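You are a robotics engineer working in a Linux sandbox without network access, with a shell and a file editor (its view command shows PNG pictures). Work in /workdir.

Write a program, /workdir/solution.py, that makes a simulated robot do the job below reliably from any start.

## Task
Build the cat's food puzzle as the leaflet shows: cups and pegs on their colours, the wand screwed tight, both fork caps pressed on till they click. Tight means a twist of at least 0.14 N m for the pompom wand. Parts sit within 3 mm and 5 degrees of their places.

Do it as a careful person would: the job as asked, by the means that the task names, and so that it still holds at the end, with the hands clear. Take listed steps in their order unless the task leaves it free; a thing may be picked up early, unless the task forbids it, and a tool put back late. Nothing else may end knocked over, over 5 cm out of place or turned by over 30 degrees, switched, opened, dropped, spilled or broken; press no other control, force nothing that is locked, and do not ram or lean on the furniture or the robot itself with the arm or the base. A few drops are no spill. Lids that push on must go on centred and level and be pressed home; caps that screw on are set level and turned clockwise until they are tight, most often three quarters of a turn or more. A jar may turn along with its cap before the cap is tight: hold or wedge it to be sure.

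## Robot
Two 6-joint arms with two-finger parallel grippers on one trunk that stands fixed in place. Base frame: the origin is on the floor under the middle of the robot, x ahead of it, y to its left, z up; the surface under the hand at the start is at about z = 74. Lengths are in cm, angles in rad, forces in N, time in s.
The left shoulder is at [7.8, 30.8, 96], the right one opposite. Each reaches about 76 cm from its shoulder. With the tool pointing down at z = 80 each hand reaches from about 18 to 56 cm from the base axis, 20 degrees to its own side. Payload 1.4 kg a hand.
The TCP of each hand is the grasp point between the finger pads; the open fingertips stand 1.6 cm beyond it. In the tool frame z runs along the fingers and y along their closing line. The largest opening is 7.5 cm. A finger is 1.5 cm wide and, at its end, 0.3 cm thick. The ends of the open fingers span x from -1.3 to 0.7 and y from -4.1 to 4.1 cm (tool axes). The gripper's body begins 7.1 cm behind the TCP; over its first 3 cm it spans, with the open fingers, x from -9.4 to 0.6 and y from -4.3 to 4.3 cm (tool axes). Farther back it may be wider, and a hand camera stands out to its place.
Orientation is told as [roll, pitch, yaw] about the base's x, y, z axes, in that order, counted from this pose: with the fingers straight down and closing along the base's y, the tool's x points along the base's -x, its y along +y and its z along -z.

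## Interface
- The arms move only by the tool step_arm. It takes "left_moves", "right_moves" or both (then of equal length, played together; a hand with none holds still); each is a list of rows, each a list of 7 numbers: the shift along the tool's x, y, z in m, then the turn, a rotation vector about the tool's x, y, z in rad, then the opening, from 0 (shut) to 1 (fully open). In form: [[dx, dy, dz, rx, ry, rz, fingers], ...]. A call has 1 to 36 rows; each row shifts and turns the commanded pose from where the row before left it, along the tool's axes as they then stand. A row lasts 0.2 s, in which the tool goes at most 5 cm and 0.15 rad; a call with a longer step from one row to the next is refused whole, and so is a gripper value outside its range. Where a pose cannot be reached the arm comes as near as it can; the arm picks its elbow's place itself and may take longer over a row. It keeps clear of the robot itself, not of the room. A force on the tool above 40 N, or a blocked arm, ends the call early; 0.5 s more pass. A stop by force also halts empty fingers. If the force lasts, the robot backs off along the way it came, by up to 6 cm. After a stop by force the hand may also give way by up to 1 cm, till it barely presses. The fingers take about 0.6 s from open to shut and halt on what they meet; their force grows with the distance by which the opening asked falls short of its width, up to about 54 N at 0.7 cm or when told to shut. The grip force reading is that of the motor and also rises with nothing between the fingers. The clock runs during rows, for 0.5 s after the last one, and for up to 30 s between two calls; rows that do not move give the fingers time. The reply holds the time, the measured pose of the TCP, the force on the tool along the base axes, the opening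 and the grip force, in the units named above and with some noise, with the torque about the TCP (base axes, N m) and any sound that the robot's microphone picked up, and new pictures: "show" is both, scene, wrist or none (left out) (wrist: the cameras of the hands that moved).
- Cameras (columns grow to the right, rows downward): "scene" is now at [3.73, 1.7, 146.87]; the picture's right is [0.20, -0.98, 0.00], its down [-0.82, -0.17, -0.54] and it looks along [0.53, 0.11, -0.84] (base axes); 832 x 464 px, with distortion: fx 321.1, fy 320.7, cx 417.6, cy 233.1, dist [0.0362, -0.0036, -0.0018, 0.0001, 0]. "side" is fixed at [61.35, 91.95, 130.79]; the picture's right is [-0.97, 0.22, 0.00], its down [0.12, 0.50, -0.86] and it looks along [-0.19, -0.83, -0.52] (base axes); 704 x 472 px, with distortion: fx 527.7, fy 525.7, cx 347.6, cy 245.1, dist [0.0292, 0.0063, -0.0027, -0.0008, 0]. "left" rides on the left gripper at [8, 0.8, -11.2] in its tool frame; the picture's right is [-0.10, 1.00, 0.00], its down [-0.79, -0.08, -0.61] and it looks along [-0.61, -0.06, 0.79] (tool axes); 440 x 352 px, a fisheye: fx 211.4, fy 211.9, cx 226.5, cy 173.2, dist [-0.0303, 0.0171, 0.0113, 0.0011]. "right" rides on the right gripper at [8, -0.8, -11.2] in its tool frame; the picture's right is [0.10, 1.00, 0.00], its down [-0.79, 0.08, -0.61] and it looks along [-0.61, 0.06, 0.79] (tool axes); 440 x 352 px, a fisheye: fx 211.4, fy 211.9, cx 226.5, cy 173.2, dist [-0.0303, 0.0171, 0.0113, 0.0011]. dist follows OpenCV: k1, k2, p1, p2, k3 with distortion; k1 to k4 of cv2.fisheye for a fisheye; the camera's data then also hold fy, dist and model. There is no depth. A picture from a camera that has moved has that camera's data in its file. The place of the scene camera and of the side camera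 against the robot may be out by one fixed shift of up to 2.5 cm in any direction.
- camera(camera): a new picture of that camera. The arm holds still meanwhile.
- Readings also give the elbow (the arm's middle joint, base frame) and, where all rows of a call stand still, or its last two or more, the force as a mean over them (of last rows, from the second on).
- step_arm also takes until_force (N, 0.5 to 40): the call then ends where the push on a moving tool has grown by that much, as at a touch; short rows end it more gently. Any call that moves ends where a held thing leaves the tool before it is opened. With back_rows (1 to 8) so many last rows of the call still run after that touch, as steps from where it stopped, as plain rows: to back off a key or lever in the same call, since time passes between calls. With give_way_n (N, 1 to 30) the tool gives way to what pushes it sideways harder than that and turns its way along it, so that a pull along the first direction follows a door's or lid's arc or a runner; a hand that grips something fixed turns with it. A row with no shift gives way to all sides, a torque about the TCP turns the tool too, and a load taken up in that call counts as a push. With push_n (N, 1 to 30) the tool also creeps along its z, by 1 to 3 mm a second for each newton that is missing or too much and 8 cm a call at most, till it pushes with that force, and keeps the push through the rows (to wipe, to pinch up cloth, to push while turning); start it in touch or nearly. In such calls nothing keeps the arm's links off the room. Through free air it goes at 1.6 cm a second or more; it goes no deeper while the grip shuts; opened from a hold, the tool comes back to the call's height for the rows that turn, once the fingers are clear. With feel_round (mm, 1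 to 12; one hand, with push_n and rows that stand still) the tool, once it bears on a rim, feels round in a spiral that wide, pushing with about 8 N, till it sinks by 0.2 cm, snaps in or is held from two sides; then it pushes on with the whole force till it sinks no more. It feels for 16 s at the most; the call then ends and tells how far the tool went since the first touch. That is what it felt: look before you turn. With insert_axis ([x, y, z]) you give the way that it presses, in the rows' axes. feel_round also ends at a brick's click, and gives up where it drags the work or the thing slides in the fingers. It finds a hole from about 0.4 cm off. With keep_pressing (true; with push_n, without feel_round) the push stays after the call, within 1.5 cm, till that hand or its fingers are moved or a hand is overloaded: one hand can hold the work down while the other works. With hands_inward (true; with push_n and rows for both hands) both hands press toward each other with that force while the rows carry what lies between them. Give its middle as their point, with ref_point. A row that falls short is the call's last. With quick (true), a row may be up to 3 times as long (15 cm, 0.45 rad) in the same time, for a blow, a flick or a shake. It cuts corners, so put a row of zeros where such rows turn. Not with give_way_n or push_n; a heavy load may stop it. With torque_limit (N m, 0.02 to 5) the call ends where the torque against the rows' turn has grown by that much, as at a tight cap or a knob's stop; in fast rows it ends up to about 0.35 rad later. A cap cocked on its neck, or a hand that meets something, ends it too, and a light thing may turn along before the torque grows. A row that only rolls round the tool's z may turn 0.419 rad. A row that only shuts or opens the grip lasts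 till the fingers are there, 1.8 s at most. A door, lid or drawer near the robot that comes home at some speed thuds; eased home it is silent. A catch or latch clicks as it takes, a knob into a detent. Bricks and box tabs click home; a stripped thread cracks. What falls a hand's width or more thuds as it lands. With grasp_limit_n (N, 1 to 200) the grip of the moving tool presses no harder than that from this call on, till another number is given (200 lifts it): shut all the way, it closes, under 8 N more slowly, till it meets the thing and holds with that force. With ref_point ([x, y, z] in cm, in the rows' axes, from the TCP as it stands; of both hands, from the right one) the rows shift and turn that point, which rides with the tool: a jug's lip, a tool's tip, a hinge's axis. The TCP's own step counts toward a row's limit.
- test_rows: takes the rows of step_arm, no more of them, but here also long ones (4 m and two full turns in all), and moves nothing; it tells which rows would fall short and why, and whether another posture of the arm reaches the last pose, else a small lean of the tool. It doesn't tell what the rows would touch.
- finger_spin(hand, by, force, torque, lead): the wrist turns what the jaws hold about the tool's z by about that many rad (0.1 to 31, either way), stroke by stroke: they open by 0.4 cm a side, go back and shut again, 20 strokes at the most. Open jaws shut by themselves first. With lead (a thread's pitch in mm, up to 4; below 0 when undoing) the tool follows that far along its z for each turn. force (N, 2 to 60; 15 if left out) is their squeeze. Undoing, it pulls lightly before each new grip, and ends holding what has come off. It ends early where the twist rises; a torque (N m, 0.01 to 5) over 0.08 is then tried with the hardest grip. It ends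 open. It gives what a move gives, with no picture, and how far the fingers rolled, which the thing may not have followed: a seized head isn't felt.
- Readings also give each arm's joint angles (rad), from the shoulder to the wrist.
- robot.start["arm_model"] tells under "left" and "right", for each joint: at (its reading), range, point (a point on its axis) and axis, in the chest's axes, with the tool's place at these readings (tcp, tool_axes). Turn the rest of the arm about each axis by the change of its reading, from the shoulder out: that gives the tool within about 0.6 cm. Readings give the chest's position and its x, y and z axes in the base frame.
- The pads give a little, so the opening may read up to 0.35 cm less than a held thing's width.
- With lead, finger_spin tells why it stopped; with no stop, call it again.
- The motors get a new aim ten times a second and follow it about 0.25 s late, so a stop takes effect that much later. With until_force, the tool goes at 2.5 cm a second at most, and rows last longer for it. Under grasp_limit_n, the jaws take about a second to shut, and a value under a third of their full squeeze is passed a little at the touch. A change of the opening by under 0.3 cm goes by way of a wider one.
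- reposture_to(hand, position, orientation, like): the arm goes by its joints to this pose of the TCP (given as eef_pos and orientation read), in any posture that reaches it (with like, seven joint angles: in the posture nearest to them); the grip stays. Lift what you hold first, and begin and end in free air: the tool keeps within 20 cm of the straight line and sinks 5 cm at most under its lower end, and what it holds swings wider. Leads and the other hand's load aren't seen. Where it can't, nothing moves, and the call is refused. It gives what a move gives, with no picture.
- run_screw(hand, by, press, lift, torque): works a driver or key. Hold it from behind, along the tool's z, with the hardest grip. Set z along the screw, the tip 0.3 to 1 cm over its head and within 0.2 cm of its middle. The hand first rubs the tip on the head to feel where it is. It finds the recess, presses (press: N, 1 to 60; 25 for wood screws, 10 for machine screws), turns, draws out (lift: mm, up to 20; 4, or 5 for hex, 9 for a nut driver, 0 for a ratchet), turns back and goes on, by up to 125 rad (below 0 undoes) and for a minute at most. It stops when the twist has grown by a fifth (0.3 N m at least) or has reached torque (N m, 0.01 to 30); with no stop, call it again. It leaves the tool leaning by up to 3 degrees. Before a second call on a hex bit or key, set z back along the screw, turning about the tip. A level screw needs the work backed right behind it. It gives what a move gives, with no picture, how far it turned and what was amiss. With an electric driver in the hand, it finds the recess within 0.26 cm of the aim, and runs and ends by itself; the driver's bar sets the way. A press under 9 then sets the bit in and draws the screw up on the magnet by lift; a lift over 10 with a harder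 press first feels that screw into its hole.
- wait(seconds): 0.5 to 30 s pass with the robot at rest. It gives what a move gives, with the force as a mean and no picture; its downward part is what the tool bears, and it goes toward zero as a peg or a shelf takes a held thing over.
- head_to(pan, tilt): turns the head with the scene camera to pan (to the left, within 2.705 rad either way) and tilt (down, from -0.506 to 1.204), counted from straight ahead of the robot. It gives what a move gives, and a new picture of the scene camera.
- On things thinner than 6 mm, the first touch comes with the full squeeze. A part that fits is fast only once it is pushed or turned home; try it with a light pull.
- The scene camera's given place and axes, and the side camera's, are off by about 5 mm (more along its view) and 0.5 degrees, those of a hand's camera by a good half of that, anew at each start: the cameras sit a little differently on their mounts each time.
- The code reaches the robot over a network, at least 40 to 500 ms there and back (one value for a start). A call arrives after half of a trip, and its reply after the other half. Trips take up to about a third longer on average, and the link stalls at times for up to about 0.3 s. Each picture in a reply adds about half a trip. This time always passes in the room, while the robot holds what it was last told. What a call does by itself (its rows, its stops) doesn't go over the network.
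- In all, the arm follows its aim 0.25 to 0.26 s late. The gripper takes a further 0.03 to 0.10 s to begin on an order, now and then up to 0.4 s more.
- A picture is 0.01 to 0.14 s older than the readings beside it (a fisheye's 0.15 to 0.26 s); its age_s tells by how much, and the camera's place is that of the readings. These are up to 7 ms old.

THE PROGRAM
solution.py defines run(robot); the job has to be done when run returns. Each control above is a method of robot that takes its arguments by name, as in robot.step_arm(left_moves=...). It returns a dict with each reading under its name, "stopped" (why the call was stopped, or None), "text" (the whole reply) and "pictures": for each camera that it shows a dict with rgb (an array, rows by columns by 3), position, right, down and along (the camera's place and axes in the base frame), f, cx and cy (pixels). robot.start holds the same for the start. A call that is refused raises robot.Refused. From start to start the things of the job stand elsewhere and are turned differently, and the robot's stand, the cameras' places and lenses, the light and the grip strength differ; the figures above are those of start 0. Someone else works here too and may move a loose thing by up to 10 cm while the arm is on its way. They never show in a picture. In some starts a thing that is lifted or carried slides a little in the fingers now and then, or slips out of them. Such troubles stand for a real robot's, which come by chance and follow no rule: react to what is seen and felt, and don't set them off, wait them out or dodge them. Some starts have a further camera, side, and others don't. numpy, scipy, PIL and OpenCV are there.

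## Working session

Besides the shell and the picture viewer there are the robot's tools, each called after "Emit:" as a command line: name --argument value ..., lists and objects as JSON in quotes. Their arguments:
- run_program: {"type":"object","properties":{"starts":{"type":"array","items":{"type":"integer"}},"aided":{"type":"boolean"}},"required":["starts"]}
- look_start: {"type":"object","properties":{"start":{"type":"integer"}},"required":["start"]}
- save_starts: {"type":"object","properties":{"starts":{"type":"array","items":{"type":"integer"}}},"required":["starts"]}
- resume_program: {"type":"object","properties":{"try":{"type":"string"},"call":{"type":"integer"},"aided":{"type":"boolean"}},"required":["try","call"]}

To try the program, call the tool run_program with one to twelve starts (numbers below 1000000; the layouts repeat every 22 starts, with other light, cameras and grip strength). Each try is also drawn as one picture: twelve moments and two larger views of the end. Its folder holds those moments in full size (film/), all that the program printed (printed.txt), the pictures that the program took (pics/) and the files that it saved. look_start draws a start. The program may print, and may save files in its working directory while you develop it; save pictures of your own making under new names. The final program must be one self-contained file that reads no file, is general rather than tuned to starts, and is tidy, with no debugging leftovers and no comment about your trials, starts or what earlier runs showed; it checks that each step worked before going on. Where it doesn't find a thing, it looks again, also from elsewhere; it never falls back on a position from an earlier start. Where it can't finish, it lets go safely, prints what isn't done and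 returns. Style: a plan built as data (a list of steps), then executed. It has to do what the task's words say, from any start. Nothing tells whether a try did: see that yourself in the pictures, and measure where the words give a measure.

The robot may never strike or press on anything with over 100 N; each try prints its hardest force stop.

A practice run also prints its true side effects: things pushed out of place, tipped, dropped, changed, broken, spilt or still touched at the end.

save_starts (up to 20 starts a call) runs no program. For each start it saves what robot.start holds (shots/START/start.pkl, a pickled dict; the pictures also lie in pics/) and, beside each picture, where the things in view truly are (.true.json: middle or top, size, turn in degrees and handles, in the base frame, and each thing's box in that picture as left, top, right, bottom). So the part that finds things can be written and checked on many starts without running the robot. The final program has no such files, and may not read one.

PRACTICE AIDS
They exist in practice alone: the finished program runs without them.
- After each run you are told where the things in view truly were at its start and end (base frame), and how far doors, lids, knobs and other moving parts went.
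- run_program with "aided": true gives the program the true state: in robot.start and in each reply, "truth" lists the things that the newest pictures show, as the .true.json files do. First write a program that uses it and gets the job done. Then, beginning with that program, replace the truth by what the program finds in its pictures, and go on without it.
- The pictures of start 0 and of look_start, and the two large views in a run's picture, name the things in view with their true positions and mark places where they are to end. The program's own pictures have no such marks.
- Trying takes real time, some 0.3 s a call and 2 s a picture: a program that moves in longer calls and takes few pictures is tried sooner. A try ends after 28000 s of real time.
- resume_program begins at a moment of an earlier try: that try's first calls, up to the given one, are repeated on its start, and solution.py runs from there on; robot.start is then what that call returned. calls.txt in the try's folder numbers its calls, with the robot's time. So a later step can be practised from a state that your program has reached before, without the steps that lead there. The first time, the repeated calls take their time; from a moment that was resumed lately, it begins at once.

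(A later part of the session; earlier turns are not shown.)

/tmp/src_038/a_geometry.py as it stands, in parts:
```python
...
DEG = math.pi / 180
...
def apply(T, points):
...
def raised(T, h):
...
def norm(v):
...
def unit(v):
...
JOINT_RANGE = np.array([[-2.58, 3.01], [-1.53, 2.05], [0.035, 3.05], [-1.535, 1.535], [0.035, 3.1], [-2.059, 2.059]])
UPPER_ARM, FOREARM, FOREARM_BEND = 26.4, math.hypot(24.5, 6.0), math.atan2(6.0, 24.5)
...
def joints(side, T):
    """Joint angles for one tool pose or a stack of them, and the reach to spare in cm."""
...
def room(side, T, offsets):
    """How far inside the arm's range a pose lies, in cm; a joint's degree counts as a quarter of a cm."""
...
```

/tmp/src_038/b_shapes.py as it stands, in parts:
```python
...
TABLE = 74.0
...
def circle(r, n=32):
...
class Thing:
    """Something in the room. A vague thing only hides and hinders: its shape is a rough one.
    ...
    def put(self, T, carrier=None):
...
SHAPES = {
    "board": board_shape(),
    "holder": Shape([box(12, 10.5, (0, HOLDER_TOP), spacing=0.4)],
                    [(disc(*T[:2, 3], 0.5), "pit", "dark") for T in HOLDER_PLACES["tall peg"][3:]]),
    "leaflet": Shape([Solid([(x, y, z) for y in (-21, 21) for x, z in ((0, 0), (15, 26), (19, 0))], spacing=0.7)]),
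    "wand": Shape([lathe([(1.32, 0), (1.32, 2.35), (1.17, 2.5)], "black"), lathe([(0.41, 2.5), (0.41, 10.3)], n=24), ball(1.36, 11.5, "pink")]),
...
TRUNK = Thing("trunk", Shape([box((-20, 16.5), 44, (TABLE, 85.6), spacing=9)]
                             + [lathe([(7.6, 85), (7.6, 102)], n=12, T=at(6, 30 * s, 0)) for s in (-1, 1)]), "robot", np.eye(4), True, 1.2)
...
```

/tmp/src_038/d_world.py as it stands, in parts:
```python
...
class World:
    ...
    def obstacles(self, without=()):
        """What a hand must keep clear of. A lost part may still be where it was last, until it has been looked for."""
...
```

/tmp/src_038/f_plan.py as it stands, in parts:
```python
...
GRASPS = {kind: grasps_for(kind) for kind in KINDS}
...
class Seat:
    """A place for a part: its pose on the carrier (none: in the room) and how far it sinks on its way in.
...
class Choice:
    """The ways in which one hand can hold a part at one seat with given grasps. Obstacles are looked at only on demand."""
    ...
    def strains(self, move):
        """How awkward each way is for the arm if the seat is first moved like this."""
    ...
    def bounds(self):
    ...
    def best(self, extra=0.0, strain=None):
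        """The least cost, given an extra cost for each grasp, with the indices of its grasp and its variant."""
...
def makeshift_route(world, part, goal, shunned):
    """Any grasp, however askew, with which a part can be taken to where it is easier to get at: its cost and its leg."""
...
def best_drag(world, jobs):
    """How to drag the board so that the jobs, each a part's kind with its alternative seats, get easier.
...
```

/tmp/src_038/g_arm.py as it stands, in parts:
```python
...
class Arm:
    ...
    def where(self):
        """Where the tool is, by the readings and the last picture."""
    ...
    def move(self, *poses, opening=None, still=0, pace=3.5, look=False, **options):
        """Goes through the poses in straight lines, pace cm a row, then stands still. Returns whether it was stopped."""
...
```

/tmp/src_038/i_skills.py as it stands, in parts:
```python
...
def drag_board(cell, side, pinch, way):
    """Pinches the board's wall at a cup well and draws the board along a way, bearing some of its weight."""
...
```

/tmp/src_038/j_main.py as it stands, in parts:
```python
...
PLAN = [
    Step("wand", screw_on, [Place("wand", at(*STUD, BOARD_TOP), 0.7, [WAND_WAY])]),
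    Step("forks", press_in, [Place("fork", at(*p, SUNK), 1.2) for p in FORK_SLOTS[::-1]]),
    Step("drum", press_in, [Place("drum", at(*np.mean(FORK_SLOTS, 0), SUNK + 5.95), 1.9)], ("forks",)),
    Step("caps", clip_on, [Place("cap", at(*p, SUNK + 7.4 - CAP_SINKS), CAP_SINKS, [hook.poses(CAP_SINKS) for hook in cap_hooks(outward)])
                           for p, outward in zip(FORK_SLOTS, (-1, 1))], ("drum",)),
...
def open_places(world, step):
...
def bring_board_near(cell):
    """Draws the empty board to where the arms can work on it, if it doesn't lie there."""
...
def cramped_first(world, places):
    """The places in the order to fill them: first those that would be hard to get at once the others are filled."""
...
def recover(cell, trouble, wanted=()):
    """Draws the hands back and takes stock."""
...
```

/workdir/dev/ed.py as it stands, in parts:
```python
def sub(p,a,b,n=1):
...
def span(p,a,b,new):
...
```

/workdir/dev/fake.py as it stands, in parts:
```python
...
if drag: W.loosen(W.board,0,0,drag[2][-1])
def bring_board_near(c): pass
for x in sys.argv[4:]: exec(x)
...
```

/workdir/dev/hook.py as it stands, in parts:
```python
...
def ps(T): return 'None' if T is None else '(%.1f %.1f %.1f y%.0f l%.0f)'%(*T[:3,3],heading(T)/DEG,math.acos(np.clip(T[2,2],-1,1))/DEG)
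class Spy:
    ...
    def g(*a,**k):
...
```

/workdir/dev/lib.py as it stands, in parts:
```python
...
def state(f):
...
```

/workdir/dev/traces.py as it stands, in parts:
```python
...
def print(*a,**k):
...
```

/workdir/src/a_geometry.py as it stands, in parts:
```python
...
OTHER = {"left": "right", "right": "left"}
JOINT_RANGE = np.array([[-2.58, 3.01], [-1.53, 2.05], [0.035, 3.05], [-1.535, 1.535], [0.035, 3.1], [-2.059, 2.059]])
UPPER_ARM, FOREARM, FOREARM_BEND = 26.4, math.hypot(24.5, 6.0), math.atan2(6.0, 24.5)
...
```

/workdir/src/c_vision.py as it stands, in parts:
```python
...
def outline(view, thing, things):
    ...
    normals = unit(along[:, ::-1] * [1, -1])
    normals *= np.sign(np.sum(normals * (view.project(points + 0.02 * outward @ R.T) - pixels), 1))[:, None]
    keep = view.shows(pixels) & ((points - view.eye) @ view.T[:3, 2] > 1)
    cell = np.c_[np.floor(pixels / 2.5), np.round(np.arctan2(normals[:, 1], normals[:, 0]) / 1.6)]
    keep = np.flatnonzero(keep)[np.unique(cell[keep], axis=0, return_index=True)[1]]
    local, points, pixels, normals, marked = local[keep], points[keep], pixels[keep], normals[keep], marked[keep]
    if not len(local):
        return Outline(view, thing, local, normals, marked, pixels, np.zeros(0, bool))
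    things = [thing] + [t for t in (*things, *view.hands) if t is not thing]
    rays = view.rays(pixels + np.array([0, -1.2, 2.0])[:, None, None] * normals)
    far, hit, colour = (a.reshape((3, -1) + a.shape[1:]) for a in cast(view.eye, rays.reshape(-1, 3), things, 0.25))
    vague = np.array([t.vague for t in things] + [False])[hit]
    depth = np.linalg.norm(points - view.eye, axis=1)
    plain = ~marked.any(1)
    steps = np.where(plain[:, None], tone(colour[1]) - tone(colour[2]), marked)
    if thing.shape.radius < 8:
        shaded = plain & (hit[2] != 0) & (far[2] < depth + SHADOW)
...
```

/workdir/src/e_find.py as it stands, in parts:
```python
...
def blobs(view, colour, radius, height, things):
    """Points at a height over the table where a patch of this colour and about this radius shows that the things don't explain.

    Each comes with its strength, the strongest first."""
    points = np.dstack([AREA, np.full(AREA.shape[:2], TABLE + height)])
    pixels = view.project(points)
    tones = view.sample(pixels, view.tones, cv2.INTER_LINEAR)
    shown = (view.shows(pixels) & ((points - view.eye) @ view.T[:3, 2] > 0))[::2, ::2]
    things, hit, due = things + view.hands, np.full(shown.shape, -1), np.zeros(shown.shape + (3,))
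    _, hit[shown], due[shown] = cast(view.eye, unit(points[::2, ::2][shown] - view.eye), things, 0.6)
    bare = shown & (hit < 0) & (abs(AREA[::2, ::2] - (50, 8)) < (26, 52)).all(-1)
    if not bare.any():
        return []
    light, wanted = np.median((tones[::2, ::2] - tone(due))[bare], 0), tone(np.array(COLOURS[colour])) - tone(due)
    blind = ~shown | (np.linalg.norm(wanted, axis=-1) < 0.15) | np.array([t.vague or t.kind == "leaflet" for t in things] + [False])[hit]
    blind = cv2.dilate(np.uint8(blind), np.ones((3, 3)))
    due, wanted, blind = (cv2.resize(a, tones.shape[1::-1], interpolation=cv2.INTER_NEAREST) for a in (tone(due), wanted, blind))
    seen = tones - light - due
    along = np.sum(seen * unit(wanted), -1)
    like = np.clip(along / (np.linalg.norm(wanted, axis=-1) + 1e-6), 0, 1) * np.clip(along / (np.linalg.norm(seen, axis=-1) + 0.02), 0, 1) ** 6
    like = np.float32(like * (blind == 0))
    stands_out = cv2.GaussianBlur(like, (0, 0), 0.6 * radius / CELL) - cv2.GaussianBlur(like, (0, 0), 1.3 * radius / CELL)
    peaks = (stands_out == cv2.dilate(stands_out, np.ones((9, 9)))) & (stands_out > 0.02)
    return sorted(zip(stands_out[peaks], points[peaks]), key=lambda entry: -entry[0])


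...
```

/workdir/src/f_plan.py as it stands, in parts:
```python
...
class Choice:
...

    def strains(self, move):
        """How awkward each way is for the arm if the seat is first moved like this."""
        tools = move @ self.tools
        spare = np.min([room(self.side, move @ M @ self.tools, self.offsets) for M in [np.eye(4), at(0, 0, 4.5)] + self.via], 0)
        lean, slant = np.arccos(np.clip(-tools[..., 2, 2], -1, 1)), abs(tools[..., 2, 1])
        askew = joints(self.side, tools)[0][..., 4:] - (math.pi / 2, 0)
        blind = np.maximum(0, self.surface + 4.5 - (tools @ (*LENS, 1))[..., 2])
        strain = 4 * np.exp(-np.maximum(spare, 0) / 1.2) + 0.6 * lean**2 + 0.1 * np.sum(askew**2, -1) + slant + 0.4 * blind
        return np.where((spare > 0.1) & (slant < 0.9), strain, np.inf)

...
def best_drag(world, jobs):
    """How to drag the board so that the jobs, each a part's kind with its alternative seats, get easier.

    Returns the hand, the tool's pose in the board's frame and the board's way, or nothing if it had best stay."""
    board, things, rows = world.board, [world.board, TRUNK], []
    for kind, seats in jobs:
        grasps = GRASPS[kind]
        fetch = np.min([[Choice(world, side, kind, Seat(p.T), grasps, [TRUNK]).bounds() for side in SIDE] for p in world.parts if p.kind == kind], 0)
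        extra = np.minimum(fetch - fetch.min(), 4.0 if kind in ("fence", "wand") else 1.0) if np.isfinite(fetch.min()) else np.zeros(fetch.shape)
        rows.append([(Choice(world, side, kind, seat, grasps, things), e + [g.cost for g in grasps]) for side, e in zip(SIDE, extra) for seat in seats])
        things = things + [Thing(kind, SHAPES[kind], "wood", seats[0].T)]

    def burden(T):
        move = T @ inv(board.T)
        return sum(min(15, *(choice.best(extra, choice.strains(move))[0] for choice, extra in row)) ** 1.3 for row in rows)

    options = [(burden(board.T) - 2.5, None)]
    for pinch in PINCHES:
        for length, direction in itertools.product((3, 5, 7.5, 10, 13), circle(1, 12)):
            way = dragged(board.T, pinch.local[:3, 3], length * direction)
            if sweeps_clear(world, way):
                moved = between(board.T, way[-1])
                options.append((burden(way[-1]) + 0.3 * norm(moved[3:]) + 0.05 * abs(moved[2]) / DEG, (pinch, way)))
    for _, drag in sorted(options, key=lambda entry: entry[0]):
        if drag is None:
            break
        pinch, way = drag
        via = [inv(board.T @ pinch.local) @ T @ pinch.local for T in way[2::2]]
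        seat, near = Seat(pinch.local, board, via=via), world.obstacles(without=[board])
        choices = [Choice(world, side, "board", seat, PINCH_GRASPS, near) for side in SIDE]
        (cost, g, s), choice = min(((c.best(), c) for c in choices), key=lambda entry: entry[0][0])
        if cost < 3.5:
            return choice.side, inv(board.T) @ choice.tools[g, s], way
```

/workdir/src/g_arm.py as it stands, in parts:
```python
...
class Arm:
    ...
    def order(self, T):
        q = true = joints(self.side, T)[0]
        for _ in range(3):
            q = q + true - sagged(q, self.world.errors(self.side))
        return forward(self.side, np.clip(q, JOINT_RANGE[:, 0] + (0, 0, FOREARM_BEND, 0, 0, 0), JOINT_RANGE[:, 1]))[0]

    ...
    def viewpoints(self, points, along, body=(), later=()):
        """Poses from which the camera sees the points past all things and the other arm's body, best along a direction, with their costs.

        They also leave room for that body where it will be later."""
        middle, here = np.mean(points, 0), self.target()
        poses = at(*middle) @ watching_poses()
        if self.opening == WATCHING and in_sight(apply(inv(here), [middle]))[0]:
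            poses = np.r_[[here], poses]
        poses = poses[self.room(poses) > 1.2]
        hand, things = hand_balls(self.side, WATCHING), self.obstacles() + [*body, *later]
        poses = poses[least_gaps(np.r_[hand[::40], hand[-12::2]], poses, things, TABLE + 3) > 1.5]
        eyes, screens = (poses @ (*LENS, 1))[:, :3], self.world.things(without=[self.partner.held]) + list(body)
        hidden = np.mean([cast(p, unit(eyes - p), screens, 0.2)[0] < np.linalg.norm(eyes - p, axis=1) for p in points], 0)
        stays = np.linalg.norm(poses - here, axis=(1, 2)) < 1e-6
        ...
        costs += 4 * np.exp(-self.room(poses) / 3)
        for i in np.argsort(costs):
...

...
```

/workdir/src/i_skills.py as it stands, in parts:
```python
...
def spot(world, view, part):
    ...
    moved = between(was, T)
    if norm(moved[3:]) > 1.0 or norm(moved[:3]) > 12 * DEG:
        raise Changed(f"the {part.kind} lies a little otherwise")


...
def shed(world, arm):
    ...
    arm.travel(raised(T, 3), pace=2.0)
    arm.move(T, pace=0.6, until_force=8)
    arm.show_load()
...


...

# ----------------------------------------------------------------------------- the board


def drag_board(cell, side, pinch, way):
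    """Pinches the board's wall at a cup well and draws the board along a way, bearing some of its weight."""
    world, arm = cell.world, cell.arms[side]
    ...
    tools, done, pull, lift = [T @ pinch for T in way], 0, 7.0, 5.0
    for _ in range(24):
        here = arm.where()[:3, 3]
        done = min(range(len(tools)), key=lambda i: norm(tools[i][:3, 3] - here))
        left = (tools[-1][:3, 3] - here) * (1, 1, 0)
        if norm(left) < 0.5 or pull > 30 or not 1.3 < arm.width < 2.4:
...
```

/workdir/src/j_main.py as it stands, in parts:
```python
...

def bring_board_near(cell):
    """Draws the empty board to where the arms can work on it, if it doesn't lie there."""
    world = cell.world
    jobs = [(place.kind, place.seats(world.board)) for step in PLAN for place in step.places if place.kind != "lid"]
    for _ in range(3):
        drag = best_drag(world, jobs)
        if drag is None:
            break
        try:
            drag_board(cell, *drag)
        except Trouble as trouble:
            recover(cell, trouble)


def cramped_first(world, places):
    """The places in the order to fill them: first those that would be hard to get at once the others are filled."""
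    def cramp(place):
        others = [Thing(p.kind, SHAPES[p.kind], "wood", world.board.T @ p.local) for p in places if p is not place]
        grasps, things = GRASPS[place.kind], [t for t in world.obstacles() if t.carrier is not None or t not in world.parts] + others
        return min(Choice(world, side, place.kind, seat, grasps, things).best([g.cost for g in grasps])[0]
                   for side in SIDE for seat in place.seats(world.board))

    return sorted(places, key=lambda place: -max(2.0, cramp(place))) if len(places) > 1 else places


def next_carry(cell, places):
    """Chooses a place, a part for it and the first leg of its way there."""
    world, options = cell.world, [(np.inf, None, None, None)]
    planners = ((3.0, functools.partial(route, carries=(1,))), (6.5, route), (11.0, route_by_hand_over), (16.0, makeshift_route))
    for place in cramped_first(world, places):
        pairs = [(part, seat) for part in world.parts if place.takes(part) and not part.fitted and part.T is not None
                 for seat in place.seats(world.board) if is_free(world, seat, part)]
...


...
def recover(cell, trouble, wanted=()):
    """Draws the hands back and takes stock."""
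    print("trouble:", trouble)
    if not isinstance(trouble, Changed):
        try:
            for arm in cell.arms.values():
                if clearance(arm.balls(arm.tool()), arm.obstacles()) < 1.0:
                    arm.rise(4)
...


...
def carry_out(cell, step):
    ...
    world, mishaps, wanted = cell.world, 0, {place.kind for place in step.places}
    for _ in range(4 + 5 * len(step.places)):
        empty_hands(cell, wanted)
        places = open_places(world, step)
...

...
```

```bash
cd /workdir; cat > /tmp/e.py <<'EOF'
exec(open('/workdir/dev/ed.py').read())
sub('a','[-1.53, 2.05], [0.035, 3.05]','[-1.53, 2.05], [0.515, 3.05]')
sub('g','JOINT_RANGE[:, 0] + (0, 0, FOREARM_BEND, 0, 0, 0), JOINT_RANGE[:, 1]','*JOINT_RANGE.T')
sub('c','for t in (*things, *view.hands) if t is not thing]','for t in (*things, *view.hands, TRUNK) if t is not thing]')
sub('e','things, hit, due = things + view.hands,','things, hit, due = [*things, *view.hands, TRUNK],')
sub('g','self.world.things(without=[self.partner.held]) + list(body)','[*self.world.things(without=[self.partner.held]), *body, TRUNK]')
sub('i','if norm(moved[3:]) > 1.0 or norm(moved[:3]) > 12 * DEG:','if norm(moved[3:5]) > 1.0 or norm(moved[:3]) > 12 * DEG:')
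sub('i','arm.move(T, pace=0.6, until_force=8)','arm.move(T, pace=0.6, until_force=8, grasp_limit_n=15)')
# drag
sub('f','''    def strains(self, move):
        """How awkward each way is for the arm if the seat is first moved like this."""''','''    def strains(self, move, caution=0.0):
        """How awkward each way is for the arm if the seat is first moved like this. With caution, the very end of its reach counts for more."""''')
sub('f','''        return np.where((spare > 0.1) & (slant < 0.9), strain, np.inf)''','''        return np.where((spare > 0.1) & (slant < 0.9), strain + caution * np.exp(-np.maximum(spare, 0) / 0.6), np.inf)''')
sub('f','choice.best(extra, choice.strains(move))[0]','choice.best(extra, choice.strains(move, 9.0))[0]')
sub('f','''    board, things, rows = world.board, [world.board, TRUNK], []
    for kind, seats in jobs:
        grasps = GRASPS[kind]
        fetch = np.min([[Choice(world, side, kind, Seat(p.T), grasps, [TRUNK]).bounds() for side in SIDE] for p in world.parts if p.kind == kind], 0)
        extra = np.minimum(fetch - fetch.min(), 4.0 if kind in ("fence", "wand") else 1.0) if np.isfinite(fetch.min()) else np.zeros(fetch.shape)
''','''    board, things, rows = world.board, [world.board, TRUNK] + [part for part in world.parts if part.fitted], []
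    for kind, seats in jobs:
        grasps, sources = GRASPS[kind], [Seat(p.T) for p in world.parts if p.kind == kind and p.T is not None and not p.fitted]
        fetch = np.full((len(SIDE), len(grasps)), 99.0)
        for source in sources:
            fetch = np.minimum(fetch, [Choice(world, side, kind, source, grasps, [TRUNK]).bounds() for side in SIDE])
        extra = np.minimum(fetch - fetch.min(), 4.0 if kind in ("fence", "wand") else 1.0)
''')
sub('f','itertools.product((3, 5, 7.5, 10, 13), circle(1, 12))','itertools.product((2, 3.5, 5, 7.5, 10, 13), circle(1, 12))')
sub('f','seat, near = Seat(pinch.local, board, via=via), world.obstacles(without=[board])','seat, near = Seat(pinch.local, board, via=via), world.obstacles(without=[board])')
sub('i','''    for _ in range(24):
        here = arm.where()[:3, 3]''','''    end = tools[-1][:3, 3] + FLEX * unit((tools[-1] - tools[0])[:3, 3])
    for _ in range(24):
        here = arm.where()[:3, 3]''')
sub('i','left = (tools[-1][:3, 3] - here) * (1, 1, 0)','left = (end - here) * (1, 1, 0)')
sub('i','''# ----------------------------------------------------------------------------- the board

''','''# ----------------------------------------------------------------------------- the board

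FLEX = 0.9

''')
sub('i','''draws the board along a way, bearing some of its weight."""''','''draws the board along a way, bearing some of its weight. The board trails the hand by FLEX."""''')
span('j','def bring_board_near','def next_carry','''def bring_board_near(cell):
    """Draws the board to where the arms can reach its open places, if it doesn't lie there."""
    world = cell.world
    jobs = [(place.kind, place.seats(world.board)) for step in PLAN for place in open_places(world, step) if place.kind != "lid"]
    for _ in range(3):
        drag = best_drag(world, jobs)
        if drag is None:
            break
        try:
            drag_board(cell, *drag)
        except Trouble as trouble:
            recover(cell, trouble)


def cramp(world, place, others=()):
    """How hard it is to bring a part into a place, once some others are filled."""
    grasps, things = GRASPS[place.kind], [t for t in world.obstacles() if t.carrier is not None or t not in world.parts]
    things += [Thing(p.kind, SHAPES[p.kind], "wood", world.board.T @ p.local) for p in others if p is not place]
    return min(Choice(world, side, place.kind, seat, grasps, things).best([g.cost for g in grasps])[0]
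               for side in SIDE for seat in place.seats(world.board))


''')
sub('j','''    """Chooses a place, a part for it and the first leg of its way there."""''','''    """Chooses a place, a part for it and the first leg of its way there. Places that others would hem in come first."""''')
sub('j','''    for place in cramped_first(world, places):
''','''    for place in sorted((p for p in places if np.isfinite(cramp(world, p))), key=lambda p: -max(2.0, cramp(world, p, places))):
''')
sub('j','''    for _ in range(4 + 5 * len(step.places)):
''','''    if any(cramp(world, place) > 5.5 for place in open_places(world, step)):
        bring_board_near(cell)
    for _ in range(4 + 5 * len(step.places)):
''')
sub('j','''    print("trouble:", trouble)
    if not isinstance''','''    print("trouble:", trouble)
    for part in cell.world.parts:
        if part.T is not None and part.carrier is None:
            part.put(raised(part.T, max(0.0, TABLE - apply(part.T, part.shape.corners)[:, 2].min())))
    if not isinstance''')
EOF
python3 /tmp/e.py && ./mk.sh && grep -n 'class Thing' -A40 src/b_shapes.py; cat > /tmp/t.py <<'EOF'
exec(open('/workdir/dev/lib.py').read())
for f,kind in (('038_start104/st/0267','cap'),('038_start105/st/0259','short peg'),('038_start100/st/0339','cap')):
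  c=state('/workdir/runs/%s.pkl'%f); w=c.world
  part=[p for p in w.parts if p.kind==kind and not p.fitted][0]
  place=[p for s in PLAN for p in open_places(w,s) if p.kind==kind][0]
  for sh in ([],[0],[0,0]):
    cost,legs=makeshift_route(w,part,place.seats(w.board)[0],sh); print(f,cost)
    if legs:
      T=part.T@legs[0].grasp.G; a=c.arms[legs[0].side]; print('  ',ps(T),'room %.2f'%a.room(T),joints(a.side,T)[0],legs[0].grasp.width,legs[0].grasp.G[:3,3],legs[0].grasp.G[:3,1])
EOF
python3 /tmp/t.py
```

```text
122:class Thing:
123-    """Something in the room. A vague thing only hides and hinders: its shape is a rough one.
124-
125-    A thing with a carrier (the board or the holder) stands at the pose local on it and moves with it.
126-    A hand gives it a berth of so many cm more than other things."""
127-    kind: str
128-    shape: Shape
129-    colour: str
130-    T: np.ndarray = None
131-    vague: bool = False
132-    berth: float = 0.0
133-    carrier: object = None
134-    local: np.ndarray = None
135-    fitted: object = None
136-
137-    @property
138-    def middle(self):
139-        return apply(self.T, self.shape.middle)
140-
141-    def put(self, T, carrier=None):
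142-        self.T, self.carrier, self.local = T, carrier, None if carrier is None else inv(carrier.T) @ T
143-
144-
145-BOARD_TOP, SUNK, HOLDER_TOP = 2.4, 1.2, 1.6
146-STUD = (1.6, 0.2)
147-FORK_SLOTS = [(-13.6, 5.0), (-2.6, 5.0)]
148-FENCE_SLOTS = [(6.6, -4.8), (10.2, -4.8), (13.8, -4.8)]
149-PEG_HOLES = {"green": [(7.0, 3.6), (11.4, 3.6)], "orange": [(4.8, 8.0), (9.2, 8.0), (13.6, 8.0)]}
150-CUP_WELLS = {"red": (-12.2, -6.6), "yellow": (-6.2, -6.6), "blue": (-0.2, -6.6)}
151-HOLDER_PLACES = {
152-    "fence": [at(u, -5, 0.4) for u in (-9.5, -5.5, -1.5)],
153-    "fork": [at(u, -5, 0.4) for u in (3.5, 8.5)],
154-    "tall peg": [at(u, v, 0.4) for u, v in ((-9.5, 3.5), (-0.3, 3.5), (-7.2, 8), (-4.9, 3.5), (-2.6, 8))],
155-    "wand": [at(7, 4.4, 0.4)],
156-}
157-
158-
159-def board_shape():
160-    patches = [patch for colour, p in CUP_WELLS.items() for patch in ((disc(*p, 2.8), colour + " ring", "wood"), (disc(*p, 2.15), "edge", None))]
161-    patches += [(oblong(*p, 0.51, 1.81), "hole", "wood") for p in FORK_SLOTS] + [(oblong(*p, 0.32, 4.22), "hole", "wood") for p in FENCE_SLOTS]
162-    for colour, holes in PEG_HOLES.items():
038_start104/st/0267 inf
038_start104/st/0267 inf
038_start104/st/0267 inf
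038_start105/st/0259 15.978832137411176
   (77.1 -11.7 78.1 y126 l114) room 0.65 [ 0.24  1.51  0.56 -0.07  1.67  0.68] 2.3 [-0.68 -0.38  4.08] [0.15 0.83 0.54]
038_start105/st/0259 16.00496333924864
   (76.7 -11.7 77.7 y126 l115) room 0.81 [ 0.22  1.5   0.59 -0.08  1.6   0.75] 2.8 [-1.01 -0.42  3.7 ] [0.14 0.78 0.61]
038_start105/st/0259 16.174342026040357
   (76.8 -11.8 77.7 y124 l114) room 0.98 [ 0.21  1.5   0.63 -0.14  1.56  0.79] 2.9 [-0.92 -0.51  3.66] [0.13 0.75 0.65]
038_start100/st/0339 15.891023653978376
   (65.1 47.5 75.8 y-149 l142) room 2.80 [-0.26  1.22  0.9   0.39  1.75  0.23] 2.3 [-0.34 -1.86  1.75] [-0.92  0.39  0.  ]
038_start100/st/0339 15.01379385073544
   (65.3 47.4 75.8 y-135 l133) room 4.80 [-0.2   1.15  1.11  0.14  1.98  0.41] 1.9 [-0.14 -1.82  1.75] [-0.99  0.17  0.  ]
038_start100/st/0339 14.931807271461189
   (66.0 48.4 75.8 y-144 l132) room 4.90 [-0.24  1.16  1.12  0.07  1.86  0.27] 2.5 [-0.12 -0.61  1.77] [-0.95  0.31  0.  ]
```

```bash
cd /workdir && ls && wc -l src/*.py && cat mk.sh && ls runs | tail -5
```

```text
dev
lf
lg
mk.sh
pics
runs
shots
sk
solution.py
src
src_v0
start0
truth.py
v
   173 src/a_geometry.py
   223 src/b_shapes.py
   259 src/c_vision.py
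   137 src/d_world.py
   206 src/e_find.py
   551 src/f_plan.py
   359 src/g_arm.py
   181 src/h_cell.py
   430 src/i_skills.py
   210 src/j_main.py
  2729 total
#!/bin/sh
# usage: mk.sh final | mk.sh [-s state.pkl] [python statements...]
cd /workdir
if [ "$1" = "final" ]; then cat src/[a-j]_*.py > solution.py; else
S=""; if [ "$1" = "-s" ]; then S=$2; shift 2; fi
cat src/[a-j]_*.py dev/hook.py dev/traces.py > solution.py
if [ -n "$S" ]; then python3 -c "import base64;print('BLOB=%r'%base64.b64encode(open('$S','rb').read()))" >> solution.py; fi
for x in "$@"; do echo "$x" >> solution.py; done; fi
python3 -c "exec(open('solution.py').read(),{})"
038_start98
039_start104
f_start13
f_start4
f_start8
```

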